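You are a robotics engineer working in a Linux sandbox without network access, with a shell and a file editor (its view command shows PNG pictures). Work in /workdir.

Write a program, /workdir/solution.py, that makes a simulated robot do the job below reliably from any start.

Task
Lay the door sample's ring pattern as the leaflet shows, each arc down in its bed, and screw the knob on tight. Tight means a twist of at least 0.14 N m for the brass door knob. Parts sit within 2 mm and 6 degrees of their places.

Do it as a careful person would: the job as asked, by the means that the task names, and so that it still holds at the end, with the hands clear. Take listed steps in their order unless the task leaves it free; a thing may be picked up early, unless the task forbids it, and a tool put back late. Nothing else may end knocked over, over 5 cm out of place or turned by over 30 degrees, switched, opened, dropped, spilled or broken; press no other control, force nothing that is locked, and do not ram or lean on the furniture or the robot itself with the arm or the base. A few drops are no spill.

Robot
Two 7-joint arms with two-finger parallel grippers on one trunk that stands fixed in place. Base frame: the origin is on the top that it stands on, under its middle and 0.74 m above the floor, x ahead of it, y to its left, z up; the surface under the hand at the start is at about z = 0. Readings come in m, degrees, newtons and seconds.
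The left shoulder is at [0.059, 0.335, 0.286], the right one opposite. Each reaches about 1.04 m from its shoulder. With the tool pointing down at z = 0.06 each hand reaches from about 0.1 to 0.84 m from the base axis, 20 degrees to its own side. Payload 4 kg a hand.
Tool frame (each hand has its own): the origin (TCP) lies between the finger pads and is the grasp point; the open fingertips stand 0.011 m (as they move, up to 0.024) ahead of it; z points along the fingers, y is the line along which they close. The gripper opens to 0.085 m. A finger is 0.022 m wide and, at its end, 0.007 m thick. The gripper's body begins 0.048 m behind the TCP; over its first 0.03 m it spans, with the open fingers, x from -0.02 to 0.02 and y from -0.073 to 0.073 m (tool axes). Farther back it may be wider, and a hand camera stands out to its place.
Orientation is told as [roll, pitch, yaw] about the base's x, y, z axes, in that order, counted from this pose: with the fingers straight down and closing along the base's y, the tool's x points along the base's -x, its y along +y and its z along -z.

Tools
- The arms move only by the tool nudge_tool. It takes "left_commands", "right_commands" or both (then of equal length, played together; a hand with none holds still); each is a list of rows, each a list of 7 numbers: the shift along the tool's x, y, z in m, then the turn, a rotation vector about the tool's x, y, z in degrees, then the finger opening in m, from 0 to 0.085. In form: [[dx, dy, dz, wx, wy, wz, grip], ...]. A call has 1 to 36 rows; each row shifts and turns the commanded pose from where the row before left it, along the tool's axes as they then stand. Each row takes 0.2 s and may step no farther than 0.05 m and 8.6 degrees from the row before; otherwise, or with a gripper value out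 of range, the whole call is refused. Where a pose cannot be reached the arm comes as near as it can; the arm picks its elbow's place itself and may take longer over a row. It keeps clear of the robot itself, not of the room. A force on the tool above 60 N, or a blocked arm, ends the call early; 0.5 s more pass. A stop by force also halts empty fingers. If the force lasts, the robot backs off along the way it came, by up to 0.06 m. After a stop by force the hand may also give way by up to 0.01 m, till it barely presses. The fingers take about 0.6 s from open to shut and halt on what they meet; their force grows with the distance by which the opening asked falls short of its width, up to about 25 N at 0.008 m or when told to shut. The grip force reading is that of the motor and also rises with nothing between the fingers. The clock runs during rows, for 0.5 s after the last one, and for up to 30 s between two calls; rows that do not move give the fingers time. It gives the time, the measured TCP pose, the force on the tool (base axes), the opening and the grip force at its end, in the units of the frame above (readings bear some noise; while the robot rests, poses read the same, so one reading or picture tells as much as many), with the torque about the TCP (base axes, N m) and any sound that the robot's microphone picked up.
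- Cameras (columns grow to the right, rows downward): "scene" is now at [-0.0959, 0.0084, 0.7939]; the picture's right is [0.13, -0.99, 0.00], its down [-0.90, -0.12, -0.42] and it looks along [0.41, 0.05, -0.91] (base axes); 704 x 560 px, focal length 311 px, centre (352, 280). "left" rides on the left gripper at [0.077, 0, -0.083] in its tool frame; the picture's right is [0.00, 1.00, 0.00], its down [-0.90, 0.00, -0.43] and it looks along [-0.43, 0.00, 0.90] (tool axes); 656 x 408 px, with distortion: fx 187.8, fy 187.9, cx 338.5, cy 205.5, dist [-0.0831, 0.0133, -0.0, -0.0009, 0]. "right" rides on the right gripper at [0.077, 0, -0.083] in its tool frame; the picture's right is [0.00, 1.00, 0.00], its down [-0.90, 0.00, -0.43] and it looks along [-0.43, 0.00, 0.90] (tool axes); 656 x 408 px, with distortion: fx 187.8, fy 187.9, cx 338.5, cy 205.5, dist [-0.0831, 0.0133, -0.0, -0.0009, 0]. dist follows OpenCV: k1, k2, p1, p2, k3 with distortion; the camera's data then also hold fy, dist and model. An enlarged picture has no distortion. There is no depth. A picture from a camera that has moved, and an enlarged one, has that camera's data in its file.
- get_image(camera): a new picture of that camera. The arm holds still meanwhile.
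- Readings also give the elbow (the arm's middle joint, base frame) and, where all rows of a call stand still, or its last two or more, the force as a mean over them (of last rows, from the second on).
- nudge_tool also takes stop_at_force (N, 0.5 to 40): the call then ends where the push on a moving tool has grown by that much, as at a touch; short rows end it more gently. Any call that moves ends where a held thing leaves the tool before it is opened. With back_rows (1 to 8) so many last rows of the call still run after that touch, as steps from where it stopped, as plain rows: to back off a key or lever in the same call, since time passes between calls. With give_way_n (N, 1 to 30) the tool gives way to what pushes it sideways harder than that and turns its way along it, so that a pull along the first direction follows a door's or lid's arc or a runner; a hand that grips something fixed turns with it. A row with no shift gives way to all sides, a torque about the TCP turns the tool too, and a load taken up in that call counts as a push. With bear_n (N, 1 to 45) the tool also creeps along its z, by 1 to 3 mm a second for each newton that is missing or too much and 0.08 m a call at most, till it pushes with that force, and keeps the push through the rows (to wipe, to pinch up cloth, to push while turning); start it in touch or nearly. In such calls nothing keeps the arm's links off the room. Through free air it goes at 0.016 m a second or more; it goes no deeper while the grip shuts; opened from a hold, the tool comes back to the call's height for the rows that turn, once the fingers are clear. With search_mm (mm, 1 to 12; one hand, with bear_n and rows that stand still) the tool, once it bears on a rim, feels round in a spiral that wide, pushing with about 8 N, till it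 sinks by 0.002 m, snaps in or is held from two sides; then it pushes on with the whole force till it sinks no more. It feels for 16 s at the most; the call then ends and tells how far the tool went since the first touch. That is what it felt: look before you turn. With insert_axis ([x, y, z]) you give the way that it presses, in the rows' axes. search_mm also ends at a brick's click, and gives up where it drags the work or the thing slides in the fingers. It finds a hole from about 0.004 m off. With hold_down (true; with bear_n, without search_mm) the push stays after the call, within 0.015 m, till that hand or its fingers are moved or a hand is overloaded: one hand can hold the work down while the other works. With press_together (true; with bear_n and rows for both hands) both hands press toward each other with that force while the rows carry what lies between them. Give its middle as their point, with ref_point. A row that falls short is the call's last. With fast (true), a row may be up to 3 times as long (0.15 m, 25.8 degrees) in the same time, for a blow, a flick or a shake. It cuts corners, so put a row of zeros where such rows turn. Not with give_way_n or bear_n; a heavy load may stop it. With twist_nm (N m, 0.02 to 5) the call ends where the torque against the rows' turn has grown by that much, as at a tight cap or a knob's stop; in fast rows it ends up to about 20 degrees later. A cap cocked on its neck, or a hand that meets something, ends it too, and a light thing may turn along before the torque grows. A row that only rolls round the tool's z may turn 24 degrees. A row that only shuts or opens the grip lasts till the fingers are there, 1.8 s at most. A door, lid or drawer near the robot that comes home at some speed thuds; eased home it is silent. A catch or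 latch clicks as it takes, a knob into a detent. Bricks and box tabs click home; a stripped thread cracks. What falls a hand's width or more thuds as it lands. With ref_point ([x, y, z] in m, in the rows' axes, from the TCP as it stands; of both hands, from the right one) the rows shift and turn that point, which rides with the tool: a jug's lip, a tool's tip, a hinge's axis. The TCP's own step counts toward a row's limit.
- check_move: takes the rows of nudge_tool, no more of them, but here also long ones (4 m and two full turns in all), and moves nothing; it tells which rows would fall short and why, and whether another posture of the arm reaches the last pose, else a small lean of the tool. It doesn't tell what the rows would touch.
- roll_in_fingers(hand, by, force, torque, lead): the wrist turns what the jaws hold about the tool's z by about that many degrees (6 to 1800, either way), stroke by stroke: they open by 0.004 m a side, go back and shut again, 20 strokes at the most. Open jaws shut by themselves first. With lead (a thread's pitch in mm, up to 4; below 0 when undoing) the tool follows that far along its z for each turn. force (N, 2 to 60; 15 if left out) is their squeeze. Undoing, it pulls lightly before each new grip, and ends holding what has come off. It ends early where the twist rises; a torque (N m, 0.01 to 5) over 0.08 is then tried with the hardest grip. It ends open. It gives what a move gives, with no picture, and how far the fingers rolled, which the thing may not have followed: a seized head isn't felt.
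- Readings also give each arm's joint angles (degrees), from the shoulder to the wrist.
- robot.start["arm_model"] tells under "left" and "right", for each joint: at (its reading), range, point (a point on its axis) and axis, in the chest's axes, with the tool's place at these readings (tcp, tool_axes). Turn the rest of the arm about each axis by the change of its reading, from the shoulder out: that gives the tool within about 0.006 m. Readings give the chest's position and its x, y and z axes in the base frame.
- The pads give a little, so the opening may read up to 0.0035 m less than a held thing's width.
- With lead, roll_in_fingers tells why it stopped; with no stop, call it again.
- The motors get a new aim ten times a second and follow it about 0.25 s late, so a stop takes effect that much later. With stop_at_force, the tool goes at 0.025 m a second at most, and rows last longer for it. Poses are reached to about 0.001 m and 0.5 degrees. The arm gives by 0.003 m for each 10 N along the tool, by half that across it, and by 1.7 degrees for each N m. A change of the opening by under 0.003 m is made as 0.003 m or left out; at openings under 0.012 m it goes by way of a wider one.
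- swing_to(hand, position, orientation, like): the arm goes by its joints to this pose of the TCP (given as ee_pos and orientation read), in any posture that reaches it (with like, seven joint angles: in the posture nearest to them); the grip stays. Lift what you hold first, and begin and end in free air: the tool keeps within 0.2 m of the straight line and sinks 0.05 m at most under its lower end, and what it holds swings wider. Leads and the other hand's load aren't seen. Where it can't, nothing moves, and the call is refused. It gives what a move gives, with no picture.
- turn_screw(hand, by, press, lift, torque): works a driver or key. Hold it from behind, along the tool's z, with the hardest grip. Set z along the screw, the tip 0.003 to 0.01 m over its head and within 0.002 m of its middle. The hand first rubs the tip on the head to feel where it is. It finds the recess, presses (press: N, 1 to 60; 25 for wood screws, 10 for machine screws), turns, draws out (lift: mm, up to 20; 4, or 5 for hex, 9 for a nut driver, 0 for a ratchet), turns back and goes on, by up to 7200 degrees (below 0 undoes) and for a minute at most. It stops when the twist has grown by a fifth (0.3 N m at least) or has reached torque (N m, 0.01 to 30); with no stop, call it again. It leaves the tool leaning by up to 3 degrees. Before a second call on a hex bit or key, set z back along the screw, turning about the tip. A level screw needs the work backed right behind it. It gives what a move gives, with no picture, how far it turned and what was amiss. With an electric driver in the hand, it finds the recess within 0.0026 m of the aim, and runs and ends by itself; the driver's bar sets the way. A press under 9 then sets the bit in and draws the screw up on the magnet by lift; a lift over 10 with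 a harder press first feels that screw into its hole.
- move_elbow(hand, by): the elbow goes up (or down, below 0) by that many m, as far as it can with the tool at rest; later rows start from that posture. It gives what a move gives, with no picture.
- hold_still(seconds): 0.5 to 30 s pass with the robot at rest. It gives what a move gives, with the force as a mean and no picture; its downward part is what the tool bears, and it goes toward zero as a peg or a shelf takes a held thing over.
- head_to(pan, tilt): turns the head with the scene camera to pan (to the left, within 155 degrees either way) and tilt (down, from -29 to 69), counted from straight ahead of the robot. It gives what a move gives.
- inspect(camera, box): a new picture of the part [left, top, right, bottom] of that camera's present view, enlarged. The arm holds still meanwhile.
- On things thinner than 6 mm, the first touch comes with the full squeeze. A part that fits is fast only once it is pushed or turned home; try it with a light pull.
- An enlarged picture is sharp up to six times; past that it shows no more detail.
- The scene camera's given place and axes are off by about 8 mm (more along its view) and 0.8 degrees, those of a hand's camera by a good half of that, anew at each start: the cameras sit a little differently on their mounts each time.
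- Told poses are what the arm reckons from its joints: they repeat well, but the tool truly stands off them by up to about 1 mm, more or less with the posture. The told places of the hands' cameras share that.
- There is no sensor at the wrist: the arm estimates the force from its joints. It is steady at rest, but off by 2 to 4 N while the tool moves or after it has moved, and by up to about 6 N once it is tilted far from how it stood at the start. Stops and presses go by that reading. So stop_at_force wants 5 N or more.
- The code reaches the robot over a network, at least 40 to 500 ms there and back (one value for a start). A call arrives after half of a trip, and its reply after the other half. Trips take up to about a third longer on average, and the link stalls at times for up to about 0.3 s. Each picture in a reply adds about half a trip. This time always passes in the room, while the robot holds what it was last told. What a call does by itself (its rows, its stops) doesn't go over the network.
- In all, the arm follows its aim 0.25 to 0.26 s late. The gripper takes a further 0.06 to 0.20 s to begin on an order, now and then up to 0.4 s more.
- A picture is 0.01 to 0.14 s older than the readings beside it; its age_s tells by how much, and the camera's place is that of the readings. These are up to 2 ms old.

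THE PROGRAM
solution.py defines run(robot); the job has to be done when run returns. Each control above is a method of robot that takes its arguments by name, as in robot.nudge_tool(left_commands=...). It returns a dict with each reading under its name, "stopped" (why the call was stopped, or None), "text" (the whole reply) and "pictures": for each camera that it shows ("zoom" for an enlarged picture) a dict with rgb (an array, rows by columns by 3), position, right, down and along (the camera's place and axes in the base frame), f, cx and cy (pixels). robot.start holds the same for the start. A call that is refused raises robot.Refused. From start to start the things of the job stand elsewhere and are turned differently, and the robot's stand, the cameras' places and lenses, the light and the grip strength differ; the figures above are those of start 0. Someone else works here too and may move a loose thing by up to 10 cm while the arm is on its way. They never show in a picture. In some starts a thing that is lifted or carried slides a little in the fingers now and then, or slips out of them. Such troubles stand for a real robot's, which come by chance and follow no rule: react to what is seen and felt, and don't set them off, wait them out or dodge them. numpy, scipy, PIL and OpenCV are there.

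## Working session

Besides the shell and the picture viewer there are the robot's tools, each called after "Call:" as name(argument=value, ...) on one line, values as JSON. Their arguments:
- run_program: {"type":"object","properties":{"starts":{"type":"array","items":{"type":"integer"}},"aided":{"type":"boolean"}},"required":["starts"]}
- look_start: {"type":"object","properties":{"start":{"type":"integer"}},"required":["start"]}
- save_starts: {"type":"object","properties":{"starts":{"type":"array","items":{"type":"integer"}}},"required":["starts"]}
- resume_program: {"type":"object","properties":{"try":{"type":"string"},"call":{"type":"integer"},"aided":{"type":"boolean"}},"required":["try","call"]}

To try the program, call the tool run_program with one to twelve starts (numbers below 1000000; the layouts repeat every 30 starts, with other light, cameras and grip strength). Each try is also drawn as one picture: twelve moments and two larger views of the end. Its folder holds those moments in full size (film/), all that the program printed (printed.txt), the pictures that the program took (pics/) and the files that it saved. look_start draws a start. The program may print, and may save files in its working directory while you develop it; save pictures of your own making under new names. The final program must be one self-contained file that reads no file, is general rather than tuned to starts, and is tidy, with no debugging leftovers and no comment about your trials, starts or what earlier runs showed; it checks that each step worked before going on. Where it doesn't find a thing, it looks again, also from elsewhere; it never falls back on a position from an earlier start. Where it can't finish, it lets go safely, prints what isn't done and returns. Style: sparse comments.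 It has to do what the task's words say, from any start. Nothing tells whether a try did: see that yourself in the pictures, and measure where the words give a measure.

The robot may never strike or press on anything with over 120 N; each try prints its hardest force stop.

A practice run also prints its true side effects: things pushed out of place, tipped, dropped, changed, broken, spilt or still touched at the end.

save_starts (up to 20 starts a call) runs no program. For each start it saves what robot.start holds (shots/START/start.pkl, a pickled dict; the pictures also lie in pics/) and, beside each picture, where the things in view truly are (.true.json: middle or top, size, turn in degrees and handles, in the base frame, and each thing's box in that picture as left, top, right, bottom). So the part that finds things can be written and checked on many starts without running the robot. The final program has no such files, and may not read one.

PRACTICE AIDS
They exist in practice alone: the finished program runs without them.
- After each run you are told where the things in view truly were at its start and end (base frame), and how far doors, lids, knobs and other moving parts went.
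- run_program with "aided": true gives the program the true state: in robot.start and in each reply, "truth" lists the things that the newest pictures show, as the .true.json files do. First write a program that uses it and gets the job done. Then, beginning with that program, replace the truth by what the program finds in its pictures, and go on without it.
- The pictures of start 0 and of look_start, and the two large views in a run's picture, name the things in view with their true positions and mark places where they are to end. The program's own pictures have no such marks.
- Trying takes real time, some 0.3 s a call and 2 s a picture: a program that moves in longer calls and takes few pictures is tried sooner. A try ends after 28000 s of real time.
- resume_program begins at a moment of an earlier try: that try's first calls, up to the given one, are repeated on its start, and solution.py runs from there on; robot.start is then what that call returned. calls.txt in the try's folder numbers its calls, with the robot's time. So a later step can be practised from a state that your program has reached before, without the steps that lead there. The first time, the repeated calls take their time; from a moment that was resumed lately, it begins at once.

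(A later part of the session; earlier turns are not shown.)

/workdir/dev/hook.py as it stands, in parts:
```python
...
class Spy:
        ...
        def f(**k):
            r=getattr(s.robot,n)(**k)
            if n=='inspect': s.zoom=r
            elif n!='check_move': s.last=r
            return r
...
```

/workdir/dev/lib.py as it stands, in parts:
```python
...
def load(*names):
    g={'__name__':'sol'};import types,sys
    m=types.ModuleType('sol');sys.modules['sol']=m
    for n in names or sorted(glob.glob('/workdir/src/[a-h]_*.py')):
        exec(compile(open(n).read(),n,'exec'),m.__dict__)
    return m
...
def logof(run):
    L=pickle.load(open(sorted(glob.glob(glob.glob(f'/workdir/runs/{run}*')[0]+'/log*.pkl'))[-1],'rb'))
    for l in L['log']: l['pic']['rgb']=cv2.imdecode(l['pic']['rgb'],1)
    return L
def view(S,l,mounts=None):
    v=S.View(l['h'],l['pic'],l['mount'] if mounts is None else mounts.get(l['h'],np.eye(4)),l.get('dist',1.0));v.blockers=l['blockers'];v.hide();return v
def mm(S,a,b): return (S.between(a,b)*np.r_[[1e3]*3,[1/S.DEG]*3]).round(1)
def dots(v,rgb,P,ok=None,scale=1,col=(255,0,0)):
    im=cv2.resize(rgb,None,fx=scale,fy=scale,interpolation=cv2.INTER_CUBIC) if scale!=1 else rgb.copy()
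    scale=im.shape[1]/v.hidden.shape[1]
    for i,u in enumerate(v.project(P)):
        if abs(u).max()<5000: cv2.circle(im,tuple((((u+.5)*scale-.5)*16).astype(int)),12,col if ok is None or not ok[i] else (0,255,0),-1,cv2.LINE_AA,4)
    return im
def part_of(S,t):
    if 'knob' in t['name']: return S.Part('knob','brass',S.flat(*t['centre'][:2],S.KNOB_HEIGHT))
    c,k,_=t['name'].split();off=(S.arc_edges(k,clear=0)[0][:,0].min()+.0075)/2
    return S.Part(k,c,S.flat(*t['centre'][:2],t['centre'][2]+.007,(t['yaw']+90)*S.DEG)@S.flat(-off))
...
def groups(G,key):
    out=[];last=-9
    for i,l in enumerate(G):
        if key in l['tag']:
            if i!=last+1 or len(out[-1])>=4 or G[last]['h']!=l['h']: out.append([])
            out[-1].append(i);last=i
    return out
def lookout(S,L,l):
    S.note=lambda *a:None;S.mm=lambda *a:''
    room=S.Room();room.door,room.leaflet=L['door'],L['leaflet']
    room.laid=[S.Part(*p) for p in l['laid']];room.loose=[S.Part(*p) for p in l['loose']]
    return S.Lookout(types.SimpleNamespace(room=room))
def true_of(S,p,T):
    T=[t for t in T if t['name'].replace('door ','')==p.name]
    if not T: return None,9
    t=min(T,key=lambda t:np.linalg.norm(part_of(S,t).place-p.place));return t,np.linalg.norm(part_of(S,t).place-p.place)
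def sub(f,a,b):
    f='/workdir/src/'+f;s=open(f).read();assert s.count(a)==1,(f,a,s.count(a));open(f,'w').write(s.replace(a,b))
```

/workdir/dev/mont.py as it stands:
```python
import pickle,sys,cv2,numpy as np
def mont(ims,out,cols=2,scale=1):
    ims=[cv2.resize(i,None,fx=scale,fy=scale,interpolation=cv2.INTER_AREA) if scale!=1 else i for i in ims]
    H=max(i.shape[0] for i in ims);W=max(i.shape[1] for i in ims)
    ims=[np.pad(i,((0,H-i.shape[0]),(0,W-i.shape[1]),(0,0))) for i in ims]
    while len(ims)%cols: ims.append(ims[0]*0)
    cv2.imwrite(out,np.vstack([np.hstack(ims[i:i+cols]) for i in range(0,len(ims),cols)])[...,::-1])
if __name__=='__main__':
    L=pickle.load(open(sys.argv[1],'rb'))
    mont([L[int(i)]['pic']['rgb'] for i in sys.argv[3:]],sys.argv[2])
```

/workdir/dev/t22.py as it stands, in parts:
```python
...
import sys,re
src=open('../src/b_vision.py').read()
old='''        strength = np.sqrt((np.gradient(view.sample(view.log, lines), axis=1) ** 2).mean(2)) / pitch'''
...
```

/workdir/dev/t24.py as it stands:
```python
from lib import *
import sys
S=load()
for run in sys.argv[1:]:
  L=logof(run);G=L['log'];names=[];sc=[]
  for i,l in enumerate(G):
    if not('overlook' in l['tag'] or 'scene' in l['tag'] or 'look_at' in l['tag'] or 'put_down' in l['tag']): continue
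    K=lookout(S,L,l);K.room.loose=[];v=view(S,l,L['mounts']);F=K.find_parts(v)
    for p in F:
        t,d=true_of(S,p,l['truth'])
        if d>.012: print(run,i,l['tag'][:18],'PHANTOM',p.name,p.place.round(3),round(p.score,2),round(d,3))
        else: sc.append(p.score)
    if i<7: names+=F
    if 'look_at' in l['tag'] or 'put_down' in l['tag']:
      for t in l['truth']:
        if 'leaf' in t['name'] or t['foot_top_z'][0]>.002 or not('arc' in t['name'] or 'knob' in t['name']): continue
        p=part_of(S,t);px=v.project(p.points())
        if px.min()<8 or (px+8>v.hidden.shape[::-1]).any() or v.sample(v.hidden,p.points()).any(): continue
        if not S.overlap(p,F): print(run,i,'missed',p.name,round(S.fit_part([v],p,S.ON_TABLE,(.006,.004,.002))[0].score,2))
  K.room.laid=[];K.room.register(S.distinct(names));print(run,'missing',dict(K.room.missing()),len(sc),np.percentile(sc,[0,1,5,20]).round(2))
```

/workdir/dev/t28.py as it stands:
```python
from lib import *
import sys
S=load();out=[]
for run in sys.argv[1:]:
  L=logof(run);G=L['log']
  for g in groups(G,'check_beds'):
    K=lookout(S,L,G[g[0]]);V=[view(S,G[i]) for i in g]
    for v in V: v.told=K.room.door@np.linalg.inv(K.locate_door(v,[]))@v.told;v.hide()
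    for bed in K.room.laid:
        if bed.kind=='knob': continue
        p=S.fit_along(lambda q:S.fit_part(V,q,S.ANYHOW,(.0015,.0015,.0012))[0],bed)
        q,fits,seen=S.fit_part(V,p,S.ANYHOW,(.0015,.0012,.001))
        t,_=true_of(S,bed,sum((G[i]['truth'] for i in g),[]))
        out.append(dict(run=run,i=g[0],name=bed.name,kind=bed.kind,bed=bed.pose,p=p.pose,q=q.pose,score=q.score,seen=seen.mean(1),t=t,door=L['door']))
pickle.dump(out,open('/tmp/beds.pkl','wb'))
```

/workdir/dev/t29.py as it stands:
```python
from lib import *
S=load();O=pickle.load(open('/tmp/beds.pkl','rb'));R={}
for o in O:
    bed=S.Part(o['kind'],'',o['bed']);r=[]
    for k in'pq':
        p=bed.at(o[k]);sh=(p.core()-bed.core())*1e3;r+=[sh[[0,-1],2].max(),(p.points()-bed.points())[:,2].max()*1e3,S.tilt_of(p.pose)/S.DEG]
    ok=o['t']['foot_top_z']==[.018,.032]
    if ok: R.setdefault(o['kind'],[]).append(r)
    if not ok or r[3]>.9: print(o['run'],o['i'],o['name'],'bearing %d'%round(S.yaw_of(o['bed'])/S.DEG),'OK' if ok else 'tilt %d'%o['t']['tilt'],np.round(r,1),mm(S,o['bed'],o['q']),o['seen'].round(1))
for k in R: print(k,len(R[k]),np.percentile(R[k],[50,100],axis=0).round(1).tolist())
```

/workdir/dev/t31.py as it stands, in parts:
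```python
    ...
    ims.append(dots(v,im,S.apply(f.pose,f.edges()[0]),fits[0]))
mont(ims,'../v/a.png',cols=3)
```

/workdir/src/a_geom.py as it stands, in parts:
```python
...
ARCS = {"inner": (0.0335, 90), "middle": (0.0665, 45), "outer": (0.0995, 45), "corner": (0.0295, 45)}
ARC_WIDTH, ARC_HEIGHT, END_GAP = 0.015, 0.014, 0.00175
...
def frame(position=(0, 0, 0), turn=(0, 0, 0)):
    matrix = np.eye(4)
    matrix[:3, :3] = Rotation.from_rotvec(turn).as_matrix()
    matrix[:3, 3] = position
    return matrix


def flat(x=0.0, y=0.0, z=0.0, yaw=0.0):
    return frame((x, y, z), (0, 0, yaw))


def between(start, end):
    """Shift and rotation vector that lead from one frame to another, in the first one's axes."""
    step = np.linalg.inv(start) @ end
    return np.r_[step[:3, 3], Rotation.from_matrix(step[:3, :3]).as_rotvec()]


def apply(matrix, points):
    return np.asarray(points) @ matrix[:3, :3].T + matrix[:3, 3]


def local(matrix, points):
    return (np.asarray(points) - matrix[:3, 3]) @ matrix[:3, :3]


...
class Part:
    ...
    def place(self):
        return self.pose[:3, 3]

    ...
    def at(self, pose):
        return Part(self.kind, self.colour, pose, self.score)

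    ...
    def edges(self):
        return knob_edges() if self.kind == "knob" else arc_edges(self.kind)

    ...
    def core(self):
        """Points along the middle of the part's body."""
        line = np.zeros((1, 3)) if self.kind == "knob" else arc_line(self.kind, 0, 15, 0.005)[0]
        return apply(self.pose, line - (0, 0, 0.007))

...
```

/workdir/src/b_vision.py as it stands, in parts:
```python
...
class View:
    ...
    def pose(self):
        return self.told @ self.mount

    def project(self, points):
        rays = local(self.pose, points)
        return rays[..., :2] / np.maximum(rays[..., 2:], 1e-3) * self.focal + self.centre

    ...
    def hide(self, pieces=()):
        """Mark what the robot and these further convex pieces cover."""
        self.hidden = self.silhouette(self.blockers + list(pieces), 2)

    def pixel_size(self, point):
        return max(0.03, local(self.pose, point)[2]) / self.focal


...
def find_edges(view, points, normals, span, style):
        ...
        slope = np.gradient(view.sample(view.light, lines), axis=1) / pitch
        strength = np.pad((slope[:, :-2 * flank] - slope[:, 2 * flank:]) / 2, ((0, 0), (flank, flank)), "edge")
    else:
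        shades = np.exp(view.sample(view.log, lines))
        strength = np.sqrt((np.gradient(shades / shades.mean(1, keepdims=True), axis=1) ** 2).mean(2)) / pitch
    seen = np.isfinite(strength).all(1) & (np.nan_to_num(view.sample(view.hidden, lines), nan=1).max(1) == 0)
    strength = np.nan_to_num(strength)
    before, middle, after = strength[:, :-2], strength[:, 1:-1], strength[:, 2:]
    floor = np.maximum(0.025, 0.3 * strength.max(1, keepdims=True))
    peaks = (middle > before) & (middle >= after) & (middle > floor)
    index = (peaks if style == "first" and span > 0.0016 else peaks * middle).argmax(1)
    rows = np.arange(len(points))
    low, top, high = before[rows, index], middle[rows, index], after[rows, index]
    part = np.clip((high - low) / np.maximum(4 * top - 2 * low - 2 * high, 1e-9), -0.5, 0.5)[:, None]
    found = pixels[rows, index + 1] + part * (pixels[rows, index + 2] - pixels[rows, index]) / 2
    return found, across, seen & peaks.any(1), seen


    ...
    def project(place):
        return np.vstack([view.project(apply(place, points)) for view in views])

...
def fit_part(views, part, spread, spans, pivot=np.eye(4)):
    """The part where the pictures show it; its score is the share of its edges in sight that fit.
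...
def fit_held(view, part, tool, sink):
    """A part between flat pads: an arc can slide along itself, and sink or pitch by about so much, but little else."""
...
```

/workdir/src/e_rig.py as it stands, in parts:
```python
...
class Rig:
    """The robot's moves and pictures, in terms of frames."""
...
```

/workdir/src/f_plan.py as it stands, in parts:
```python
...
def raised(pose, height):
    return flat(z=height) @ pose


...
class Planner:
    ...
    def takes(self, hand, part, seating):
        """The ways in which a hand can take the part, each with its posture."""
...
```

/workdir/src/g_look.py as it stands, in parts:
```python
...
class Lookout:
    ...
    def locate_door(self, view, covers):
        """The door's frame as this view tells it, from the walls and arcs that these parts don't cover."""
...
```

View /workdir/v/a.png

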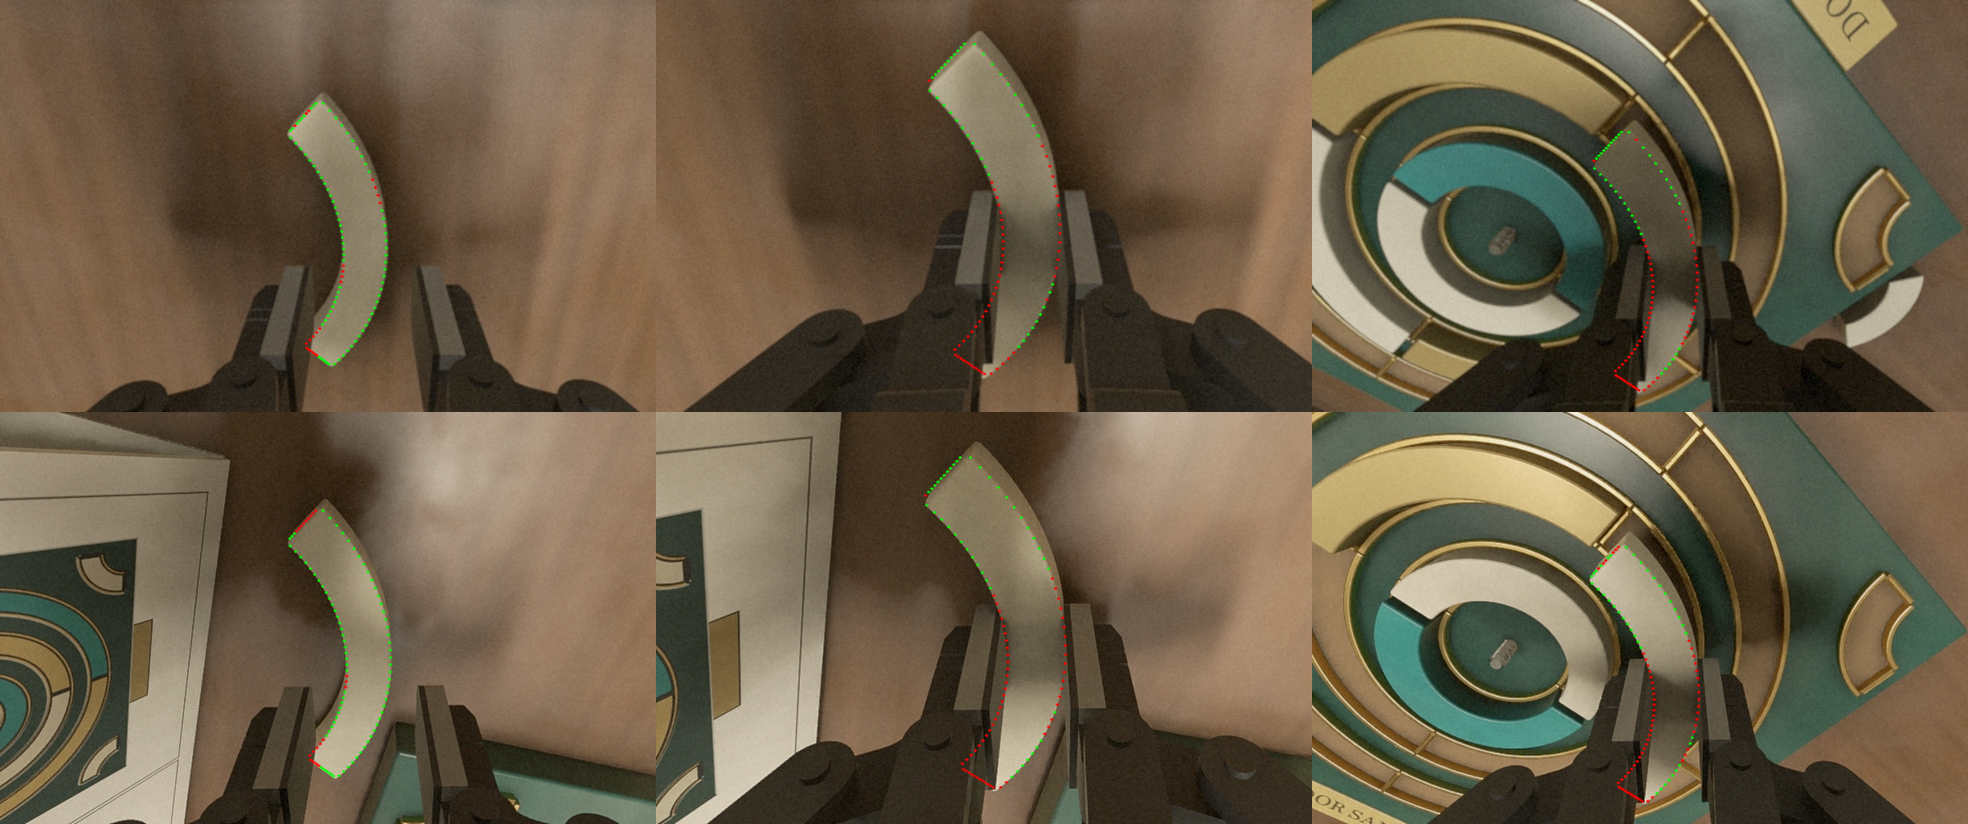

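```bash
cd /workdir/dev; cat > mk_takes.py <<'E'
from lib import *
import sys
S=load();out=[]
for run in sys.argv[1:]:
  L=logof(run);G=L['log']
  for i,l in enumerate(G):
    if l['tag'].startswith('look/take') and i+2<len(G) and 'line_up' in G[i+2]['tag'] and 'line_up' in G[i+1]['tag'] and G[i+1]['held'][0][0]!='knob':
        ls=[dict(G[j]) for j in range(i-1,i+3)];out.append(dict(run=run,i=i,ls=ls))
pickle.dump(out,open('/tmp/takes.pkl','wb'));print(len(out))
E
python mk_takes.py 018_start5 018_start6 019_start5 019_start7 019_start8 019_start9 015_start0 015_start3; cat > t32.py <<'E'
from lib import *
import sys
S=load();O=pickle.load(open('/tmp/takes.pkl','rb'));R={}
def tool(l): return S.Rig.tool(types.SimpleNamespace(reading=l['r']),l['h'])
def err(p,l):
    t,_=true_of(S,p,l['truth']);q=part_of(S,t);r=S.ARCS[p.kind][0]
    x,y,_=S.local(q.pose,tool(l)[:3,3]);spot=S.flat(-r,yaw=np.arctan2(y,x+r))@S.flat(r)
    d=S.between(q.pose@spot,p.pose@spot);sg=np.sign((q.pose@spot)[:3,1]@tool(l)[:3,0])
    return np.array([d[1]*1e3*sg,d[0]*1e3,d[5]/S.DEG*sg]),t
for o in O:
    near,grip,h1,h2=o['ls'];k,c,h=h1['held'][0]
    p0=min([S.Part(*q) for q in near['loose'] if q[:2]==(k,c)],key=lambda p:np.linalg.norm(p.place-tool(near)[:3,3]))
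    if not p0.on_table: continue
    seen=S.fit_part([view(S,near)],p0,S.ON_TABLE,(.004,.002,.0015))[0]
    g=S.fit_held(view(S,grip),seen,tool(grip),1e-5)
    e0,_=err(seen,near);e1,t1=err(seen,grip);e2,_=err(g,grip);row=[e0,e1,e2]
    for l in(h1,h2):
        p=g.at(tool(l)@np.linalg.inv(tool(grip))@g.pose);f=S.fit_held(view(S,l),p,tool(l),1e-5);e,t=err(f,l)
        row.append(e if t['tilt']==0 and abs(t['centre'][2]+.007-p.place[2])<.0012 else e*np.nan)
    R.setdefault((k,c),[]).append(row)
np.set_printoptions(linewidth=200,suppress=True)
for k in sorted(R):
    a=np.array(R[k]);print(k,len(a));
    for j,n in enumerate(('along','radial','yaw')): print('   ',n,np.nanmean(a[:,:,j],0).round(1),np.nanstd(a[:,:,j],0).round(1))
E
python t32.py
```

```text
118
('corner', 'cream') 29
    along [0.7 0.8 0.9 0.6 0.7] [0.5 0.5 0.6 0.5 0.6]
    radial [0.2 0.2 0.5 0.4 0.5] [0.5 0.5 0.6 0.6 0.5]
    yaw [ 0.2  1.4  0.5 -0.1 -0.1] [0.4 1.2 0.7 0.7 0.6]
('inner', 'cream') 8
    along [1.  0.9 1.2 1.1 0.7] [0.2 0.6 0.5 0.2 0.4]
    radial [0.1 0.2 0.4 0.1 0.4] [0.3 0.4 0.4 0.3 0.4]
    yaw [0.3 1.4 0.4 0.5 0.2] [0.5 1.1 0.4 0.6 0.7]
('inner', 'teal') 8
    along [0.6 0.5 0.8 0.7 1.1] [0.4 0.4 0.3 0.5 0.4]
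    radial [ 0.7 -0.   0.4  0.2  0.6] [0.5 0.3 0.4 0.3 0.1]
    yaw [0.1 0.4 0.5 0.4 0.7] [0.7 0.6 0.7 0.5 0.2]
('middle', 'cream') 16
    along [1.  0.8 1.4 1.6 1.3] [0.7 0.8 0.9 0.9 0.9]
    radial [0.3 0.2 0.5 0.5 0.5] [0.4 0.4 0.5 0.4 0.5]
    yaw [0.4 0.6 0.7 0.6 0.3] [0.4 0.7 0.4 0.8 0.8]
('middle', 'gold') 15
    along [ 0.6  0.5  0.7 -0.1  0.2] [0.5 0.5 0.6 0.5 0.5]
    radial [ 0.7 -0.   0.5  0.1  0.2] [0.4 0.4 0.5 0.5 0.6]
    yaw [-0.3  0.5 -0.  -0.5 -0.4] [0.4 0.6 0.4 0.4 0.5]
('outer', 'gold') 16
    along [-0.2 -0.5 -0.2 -0.3 -0.1] [1.3 1.3 0.5 0.5 0.6]
    radial [ 0.6 -0.1  0.6  0.4  0.4] [0.4 0.4 0.5 0.4 0.5]
    yaw [-0.5 -0.2 -0.2 -0.3 -0. ] [0.7 0.9 0.3 0.3 0.4]
('outer', 'teal') 16
    along [-0.2 -0.1 -0.2 -0.1  0.3] [0.7 0.6 0.6 0.3 0.6]
    radial [ 0.4 -0.   0.4  0.4  0.7] [0.5 0.5 0.6 0.7 0.6]
    yaw [-0.1 -0.  -0.2 -0.1 -0. ] [0.4 0.4 0.4 0.3 0.4]
```

```bash
cd /workdir/dev; cat > t33.py <<'E'
from lib import *
import sys
src=open('../src/b_vision.py').read();O=pickle.load(open('/tmp/takes.pkl','rb'))
def variant(*reps):
    s=src
    for a,b in reps: assert a in s,a;s=s.replace(a,b)
    open('/tmp/b%s.py'%sys.argv[1],'w').write(s)
    return load(*[f if 'b_vis' not in f else '/tmp/b%s.py'%sys.argv[1] for f in sorted(glob.glob('/workdir/src/[a-h]_*.py'))])
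ret='    return found, across, seen & peaks.any(1), seen'
two='''    if style == "first":
        outward = across * np.sign(((pixels[:, half + 1] - pixels[:, half]) * across).sum(1))[:, None]
        flank = np.maximum(0, ((view.project(points - (0, 0, ARC_HEIGHT - 0.001)) - pixels[:, half]) * outward).sum(1))
        beyond = ((found - pixels[:, half]) * outward).sum(1)
        found = found - outward * (%s)[:, None]
'''
VAR={'base':[], 'first':[('style == "first" and span > 0.0016','style == "first"')],
 'first.2':[('style == "first" and span > 0.0016','style == "first"'),('0.025, 0.3 *','0.02, 0.18 *')],
 'two':[(ret,two%'flank * (beyond > flank / 2)'+ret)],
 'two.25':[(ret,two%'flank * (beyond > flank / 4)*(flank*size<.003)'+ret)],
 'dead':[(ret,two%'np.clip(beyond,0,flank)*(flank*size<.0025)'+ret)],
}
def tool(l): return S.Rig.tool(types.SimpleNamespace(reading=l['r']),l['h'])
exec(open('t32.py').read().split('def err')[1].split('for o in O')[0].join(['def err','']))
np.set_printoptions(linewidth=200,suppress=True)
for name in sys.argv[1:]:
  S=variant(*VAR[name]);R={}
  for o in O:
    near,grip,h1,h2=o['ls'];k,c,h=h1['held'][0]
    p0=min([S.Part(*q) for q in near['loose'] if q[:2]==(k,c)],key=lambda p:np.linalg.norm(p.place-tool(near)[:3,3]))
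    if not p0.on_table: continue
    seen=S.fit_part([view(S,near)],p0,S.ON_TABLE,(.004,.002,.0015))[0]
    g=S.fit_held(view(S,grip),seen,tool(grip),1e-5)
    row=[np.r_[err(seen,near)[0],seen.score],np.r_[err(g,grip)[0],g.score]]
    p=g.at(tool(h2)@np.linalg.inv(tool(grip))@g.pose);f=S.fit_held(view(S,h2),p,tool(h2),1e-5);e,t=err(f,h2)
    row.append(np.r_[e,f.score]*(1 if t['tilt']==0 and abs(t['centre'][2]+.007-p.place[2])<.0012 else np.nan))
    R.setdefault(k[0]+c[0],[]).append(row)
  A=np.vstack(list(R.values()));print(name,'rms near/grip/hover',np.sqrt(np.nanmean(A[...,:3]**2,0)).round(2).tolist(),'score',np.nanmean(A[...,3],0).round(2),np.nanmin(A[...,3],0).round(2))
  print('    ',' '.join('%s %s'%(k,np.nanmean(np.array(R[k])[:,:,0],0).round(1)) for k in sorted(R)))
E
python t33.py base first first.2 > /tmp/o1 & python t33.py two two.25 dead > /tmp/o2; wait; cat /tmp/o1 /tmp/o2
```

```text
base rms near/grip/hover [[0.99, 0.67, 0.58], [1.06, 0.71, 0.65], [0.96, 0.73, 0.64]] score [0.94 0.93 0.89] [0.42 0.71 0.57]
     cc [0.7 0.9 0.7] ic [1.  1.2 0.7] it [0.6 0.8 1.1] mc [1.  1.4 1.3] mg [0.6 0.7 0.2] og [-0.2 -0.2 -0.1] ot [-0.2 -0.2  0.3]
first rms near/grip/hover [[0.94, 0.67, 0.58], [0.77, 0.66, 0.59], [0.7, 0.68, 0.66]] score [0.95 0.92 0.89] [0.42 0.58 0.7 ]
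     cc [0.6 0.5 0.4] ic [1.  1.  0.3] it [0.3 0.1 0.5] mc [0.7 0.6 0.9] mg [ 0.5  0.2 -0.1] og [-0.2 -0.3 -0.2] ot [-0.3 -0.3 -0.2]
first.2 rms near/grip/hover [[1.09, 0.66, 1.12], [1.23, 0.64, 0.81], [2.25, 0.68, 2.92]] score [0.91 0.89 0.88] [0.48 0.53 0.7 ]
     cc [ 0.5  0.4 -0.1] ic [1.  0.9 0.1] it [-0.5  0.1 -1. ] mc [0.7 0.5 1.2] mg [ 0.4  0.  -0.7] og [-0.3 -1.2 -1.1] ot [-0.3 -0.5 -0.2]
two rms near/grip/hover [[0.98, 0.66, 0.58], [0.95, 0.69, 0.63], [1.74, 0.7, 1.5]] score [0.97 0.95 0.9 ] [0.42 0.49 0.53]
     cc [0.7 0.9 0.7] ic [1.  1.1 0.7] it [0.6 0.7 1.1] mc [0.8 0.9 0.9] mg [ 0.5  0.5 -1.1] og [-0.3 -0.3 -0.2] ot [-0.4 -0.2  0.1]
two.25 rms near/grip/hover [[0.96, 0.65, 0.6], [1.57, 0.66, 1.26], [1.82, 0.69, 1.55]] score [0.95 0.9  0.88] [0.42 0.32 0.53]
     cc [0.7 0.8 0.7] ic [1.  1.1 0.7] it [0.5 0.7 1.1] mc [0.6 1.5 1. ] mg [ 0.4  0.3 -1.5] og [-0.3 -0.4 -0.3] ot [-0.4 -0.2  0.1]
dead rms near/grip/hover [[0.92, 0.66, 0.6], [0.91, 0.67, 0.64], [0.86, 0.69, 0.6]] score [0.97 0.94 0.91] [0.42 0.58 0.65]
     cc [0.6 0.9 0.7] ic [1.  1.1 0.7] it [0.5 0.7 1.1] mc [0.6 0.8 0.8] mg [ 0.4  0.4 -0.1] og [-0.3 -0.3 -0.2] ot [-0.2 -0.2  0.1]
```

```bash
cd /workdir/dev; python - <<'E'
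from lib import *
sub('b_vision.py','style == "first" and span > 0.0016','style == "first"')
E
(python t28.py 015_start0 015_start3 018_start5 018_start6 019_start5 019_start7 019_start8; python t29.py | cut -c1-100) > /tmp/o1 & python t24.py 018_start5 018_start6 019_start7 019_start8 > /tmp/o2; wait; cat /tmp/o1 /tmp/o2
```

```text
015_start0 58 cream middle arc bearing -45 tilt 2 [2.4 2.8 3.  2.4 2.8 3. ] [ 0.1  1.1  1.4  2.1 -2.
015_start0 82 gold outer arc bearing 135 tilt 3 [3.4 3.7 3.4 3.4 3.7 3.3] [0.4 3.6 0.3 1.4 3.  2.2] 
015_start0 114 gold outer arc bearing 135 tilt 3 [3.3 3.7 3.6 3.4 3.8 3.7] [0.9 3.4 0.1 1.5 3.4 2.1]
015_start3 49 cream middle arc bearing 135 tilt 3 [2.3 2.5 2.8 2.2 2.5 2.8] [0.9 1.  0.4 1.6 2.3 0.9
015_start3 77 cream middle arc bearing 135 tilt 3 [2.1 2.2 2.2 2.  2.2 2.2] [0.4 0.3 0.6 1.3 1.7 0.1
015_start3 101 cream middle arc bearing 135 tilt 3 [2.  2.1 1.4 1.9 2.  1.3] [ 0.6  0.3  0.9  1.1  0
018_start5 67 cream middle arc bearing 135 tilt 3 [1.3 1.5 1.  1.  1.1 0.8] [ 0.7 -0.5  0.6 -0.7 -0.
019_start5 61 cream middle arc bearing 135 tilt 3 [0.9 1.  0.8 0.7 0.8 0.9] [ 0.6 -0.2  0.5 -0.5 -0.
019_start5 103 teal outer arc bearing -135 tilt 3 [2.5 2.7 2.1 2.5 2.7 2.1] [ 0.6  0.2  0.5  1.   1.
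019_start5 145 cream corner arc bearing -135 OK [1.1 1.7 5.1 1.1 1.7 5.2] [ 0.4 -0.   0.1  2.1  4.7 
019_start5 145 cream corner arc bearing 135 OK [1.  1.7 6.8 1.  1.7 6.8] [ 0.4  0.3 -0.4 -2.8  6.2  
019_start5 161 cream corner arc bearing -135 OK [0.9 1.4 4.2 0.9 1.4 4.2] [ 1.2  0.3  0.1 -1.6  3.9 
019_start5 171 cream corner arc bearing -45 OK [1.2 1.7 5.7 1.2 1.8 5.8] [ 0.7 -0.7 -0.1  2.6  5.1 -
019_start8 53 cream middle arc bearing 135 tilt 4 [1.6 1.7 1.3 2.1 2.3 1.8] [ 0.8 -1.1  0.6 -1.8  0.
019_start8 63 cream middle arc bearing 135 tilt 3 [1.8 2.  1.5 2.  2.2 1.7] [ 0.8 -0.9  0.6 -1.6  0.
inner 71 [[-0.3, 0.1, 0.4, -0.3, 0.0, 0.4], [0.2, 0.9, 1.9, 0.2, 0.9, 2.0]]
middle 106 [[-0.3, 0.1, 1.3, -0.3, 0.1, 1.3], [0.1, 1.0, 3.1, 0.2, 1.0, 3.1]]
outer 65 [[-0.1, 0.0, 0.4, -0.1, 0.0, 0.4], [0.5, 0.7, 1.7, 0.7, 1.0, 1.9]]
corner 32 [[0.0, 0.4, 3.3, 0.0, 0.4, 3.2], [1.2, 2.2, 9.9, 1.2, 1.8, 9.1]]
018_start5 missing {} 185 [0.66 0.72 0.82 0.93]
018_start6 missing {} 176 [0.67 0.85 0.96 1.  ]
019_start7 missing {} 73 [0.89 0.91 0.95 0.99]
019_start8 106 missed cream corner arc 0.95
019_start8 144 missed brass knob 0.78
019_start8 145 missed brass knob 0.86
019_start8 missing {} 68 [0.88 0.89 0.91 0.99]
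```

```bash
cd /workdir/dev; cat > t34.py <<'E'
from lib import *
import sys
S=load();L=logof('019_start5');G=L['log'];g=[61,62,63,64]
K=lookout(S,L,G[61]);V=[view(S,G[i]) for i in g]
for v in V: v.told=K.room.door@np.linalg.inv(K.locate_door(v,[]))@v.told;v.hide()
bed=K.room.laid[-1];print(true_of(S,bed,G[61]['truth']),bed.place)
for rx,ry in((0,0),(2,0),(-2,0),(-2,2),(-2,-2),(0,3),(0,-3)):
    q=bed.at(bed.pose@S.frame((0,0,.0015 if rx or ry else 0),np.radians([rx,ry,0])))
    p,fits,seen=S.fit_part(V,q,S.ANYHOW,(.0015,.0015,.0012));print(rx,ry,round(p.score,3),mm(S,bed.pose,p.pose),((p.core()-bed.core())*1e3)[[0,7,14],2].round(1))
p,fits,seen=S.fit_part(V,bed,S.ANYHOW,(.0015,.0015,.0012));ims=[]
for v,i,f in zip(V,g,fits):
    im=dots(v,G[i]['pic']['rgb'],S.apply(p.pose,p.edges()[0]),f,scale=4);c=(v.project(p.place)*4).astype(int);ims.append(np.pad(im,((400,400),(400,400),(0,0)))[c[1]:c[1]+800,c[0]:c[0]+800]);print(v.pixel_size(p.place))
mont(ims,'../v/a.png',cols=2)
E
python t34.py
```

```text
({'name': 'cream middle arc', 'centre': [0.319, 0.142, 0.026], 'size': [0.102, 0.031, 0.014], 'yaw': 45.0, 'tilt': 3, 'foot_top_z': [0.017, 0.035]}, np.float64(0.0010488619443757184)) [0.31312525 0.14744891 0.032     ]
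0 0 0.891 [ 0.6 -0.2  0.5 -0.7 -0.3  0.1] [ 0.9  0.5 -0.1]
2 0 0.905 [ 0.6 -0.3  0.5 -0.8 -0.   0. ] [ 1.1  0.5 -0.1]
-2 0 0.913 [ 0.5 -0.3  0.6 -0.8 -0.   0. ] [ 1.2  0.6 -0.1]
-2 2 0.915 [ 0.5 -0.3  0.6 -0.9 -0.   0. ] [ 1.3  0.6 -0.1]
-2 -2 0.915 [ 0.6 -0.3  0.6 -0.8 -0.   0. ] [ 1.2  0.6 -0.1]
0 3 0.913 [ 0.6 -0.3  0.6 -0.8 -0.   0. ] [ 1.2  0.6 -0.1]
0 -3 0.896 [ 0.6 -0.3  0.5 -0.7 -0.2  0.1] [ 1.   0.5 -0.1]
0.0006486226983936515
0.0005423562300345282
0.0007568252936199626
0.0007284007627953646
```

View /workdir/v/a.png

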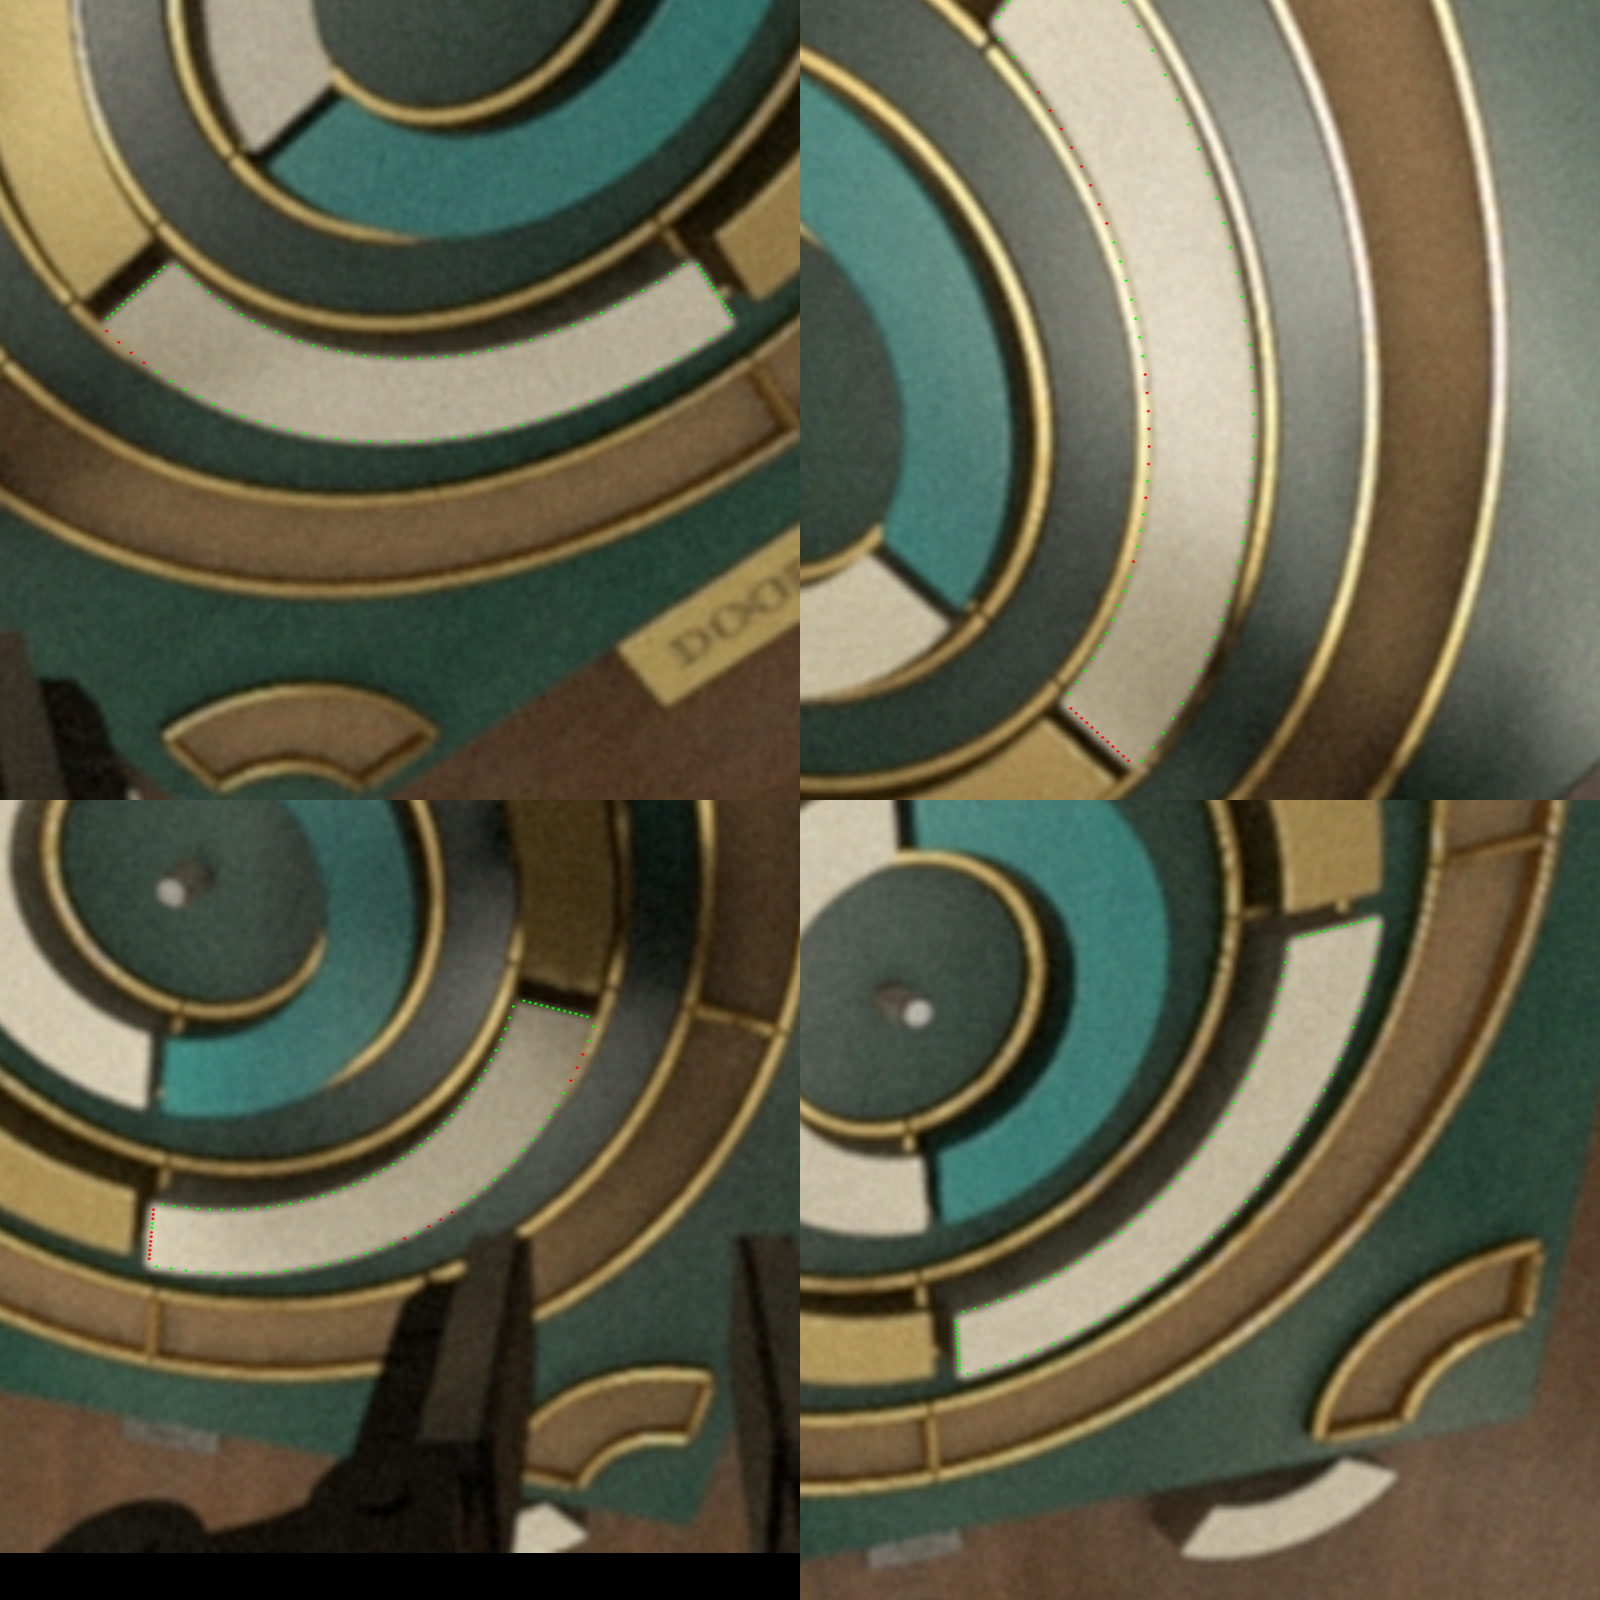

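```bash
cd /workdir/dev; cat > t35.py <<'E'
from lib import *
import sys
S=load();R={}
for run in sys.argv[1:]:
  L=logof(run);G=L['log']
  for g in groups(G,'check_beds'):
    K=lookout(S,L,G[g[0]]);V=[view(S,G[i]) for i in g]
    for v in V: v.told=K.room.door@np.linalg.inv(K.locate_door(v,[]))@v.told;v.hide()
    for bed in K.room.laid:
        if bed.kind in('knob','corner'): continue
        t,_=true_of(S,bed,sum((G[i]['truth'] for i in g),[]));r=[]
        for lift,spans in((.001,(.002,.0015,.0015)),(.0015,(.0025,.002,.0015,.0015,.0015))):
            p=S.fit_part(V,bed.at(S.raised(bed.pose,lift)),S.ANYHOW,spans)[0];sh=(p.core()-bed.core())*1e3;r+=[sh[[0,-1],2].max(),sh[:,2].max(),p.score]
        R.setdefault(t['foot_top_z']==[.018,.032],[]).append(r)
pickle.dump(R,open('/tmp/R%s.pkl'%sys.argv[1],'wb'))
E
python t35.py 015_start0 015_start3 018_start5 019_start8 & python t35.py 018_start6 019_start5 019_start7; wait; python - <<'E'
import pickle,numpy as np
A=[pickle.load(open(f'/tmp/R{r}.pkl','rb')) for r in('015_start0','018_start6')]
print(np.percentile(A[0][True]+A[1][True],[0,50,95,99,100],axis=0).round(2));print(np.round(sorted(A[0][False]+A[1][False]),2))
E
```

```text
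[[-0.93 -0.62  0.77 -0.93 -0.62  0.77]
 [-0.2  -0.    0.92 -0.2  -0.    0.92]
 [ 0.15  0.44  0.99  0.14  0.46  0.99]
 [ 0.35  0.65  0.99  0.41  0.65  0.99]
 [ 0.96  0.96  1.    0.88  0.88  1.  ]]
[[1.14 1.14 0.89 1.09 1.09 0.89]
 [1.2  1.2  0.9  1.03 1.03 0.89]
 [1.87 1.87 0.92 1.97 1.97 0.91]
 [1.97 1.97 0.9  2.03 2.03 0.9 ]
 [2.08 2.08 0.95 2.07 2.07 0.95]
 [2.09 2.09 0.9  2.1  2.1  0.9 ]
 [2.3  2.3  0.95 2.3  2.3  0.95]
 [2.37 2.37 0.96 2.37 2.37 0.96]
 [2.47 2.47 0.72 2.43 2.43 0.75]
 [3.19 3.19 0.6  3.07 3.07 0.6 ]
 [3.19 3.19 0.65 3.35 3.35 0.83]]
```

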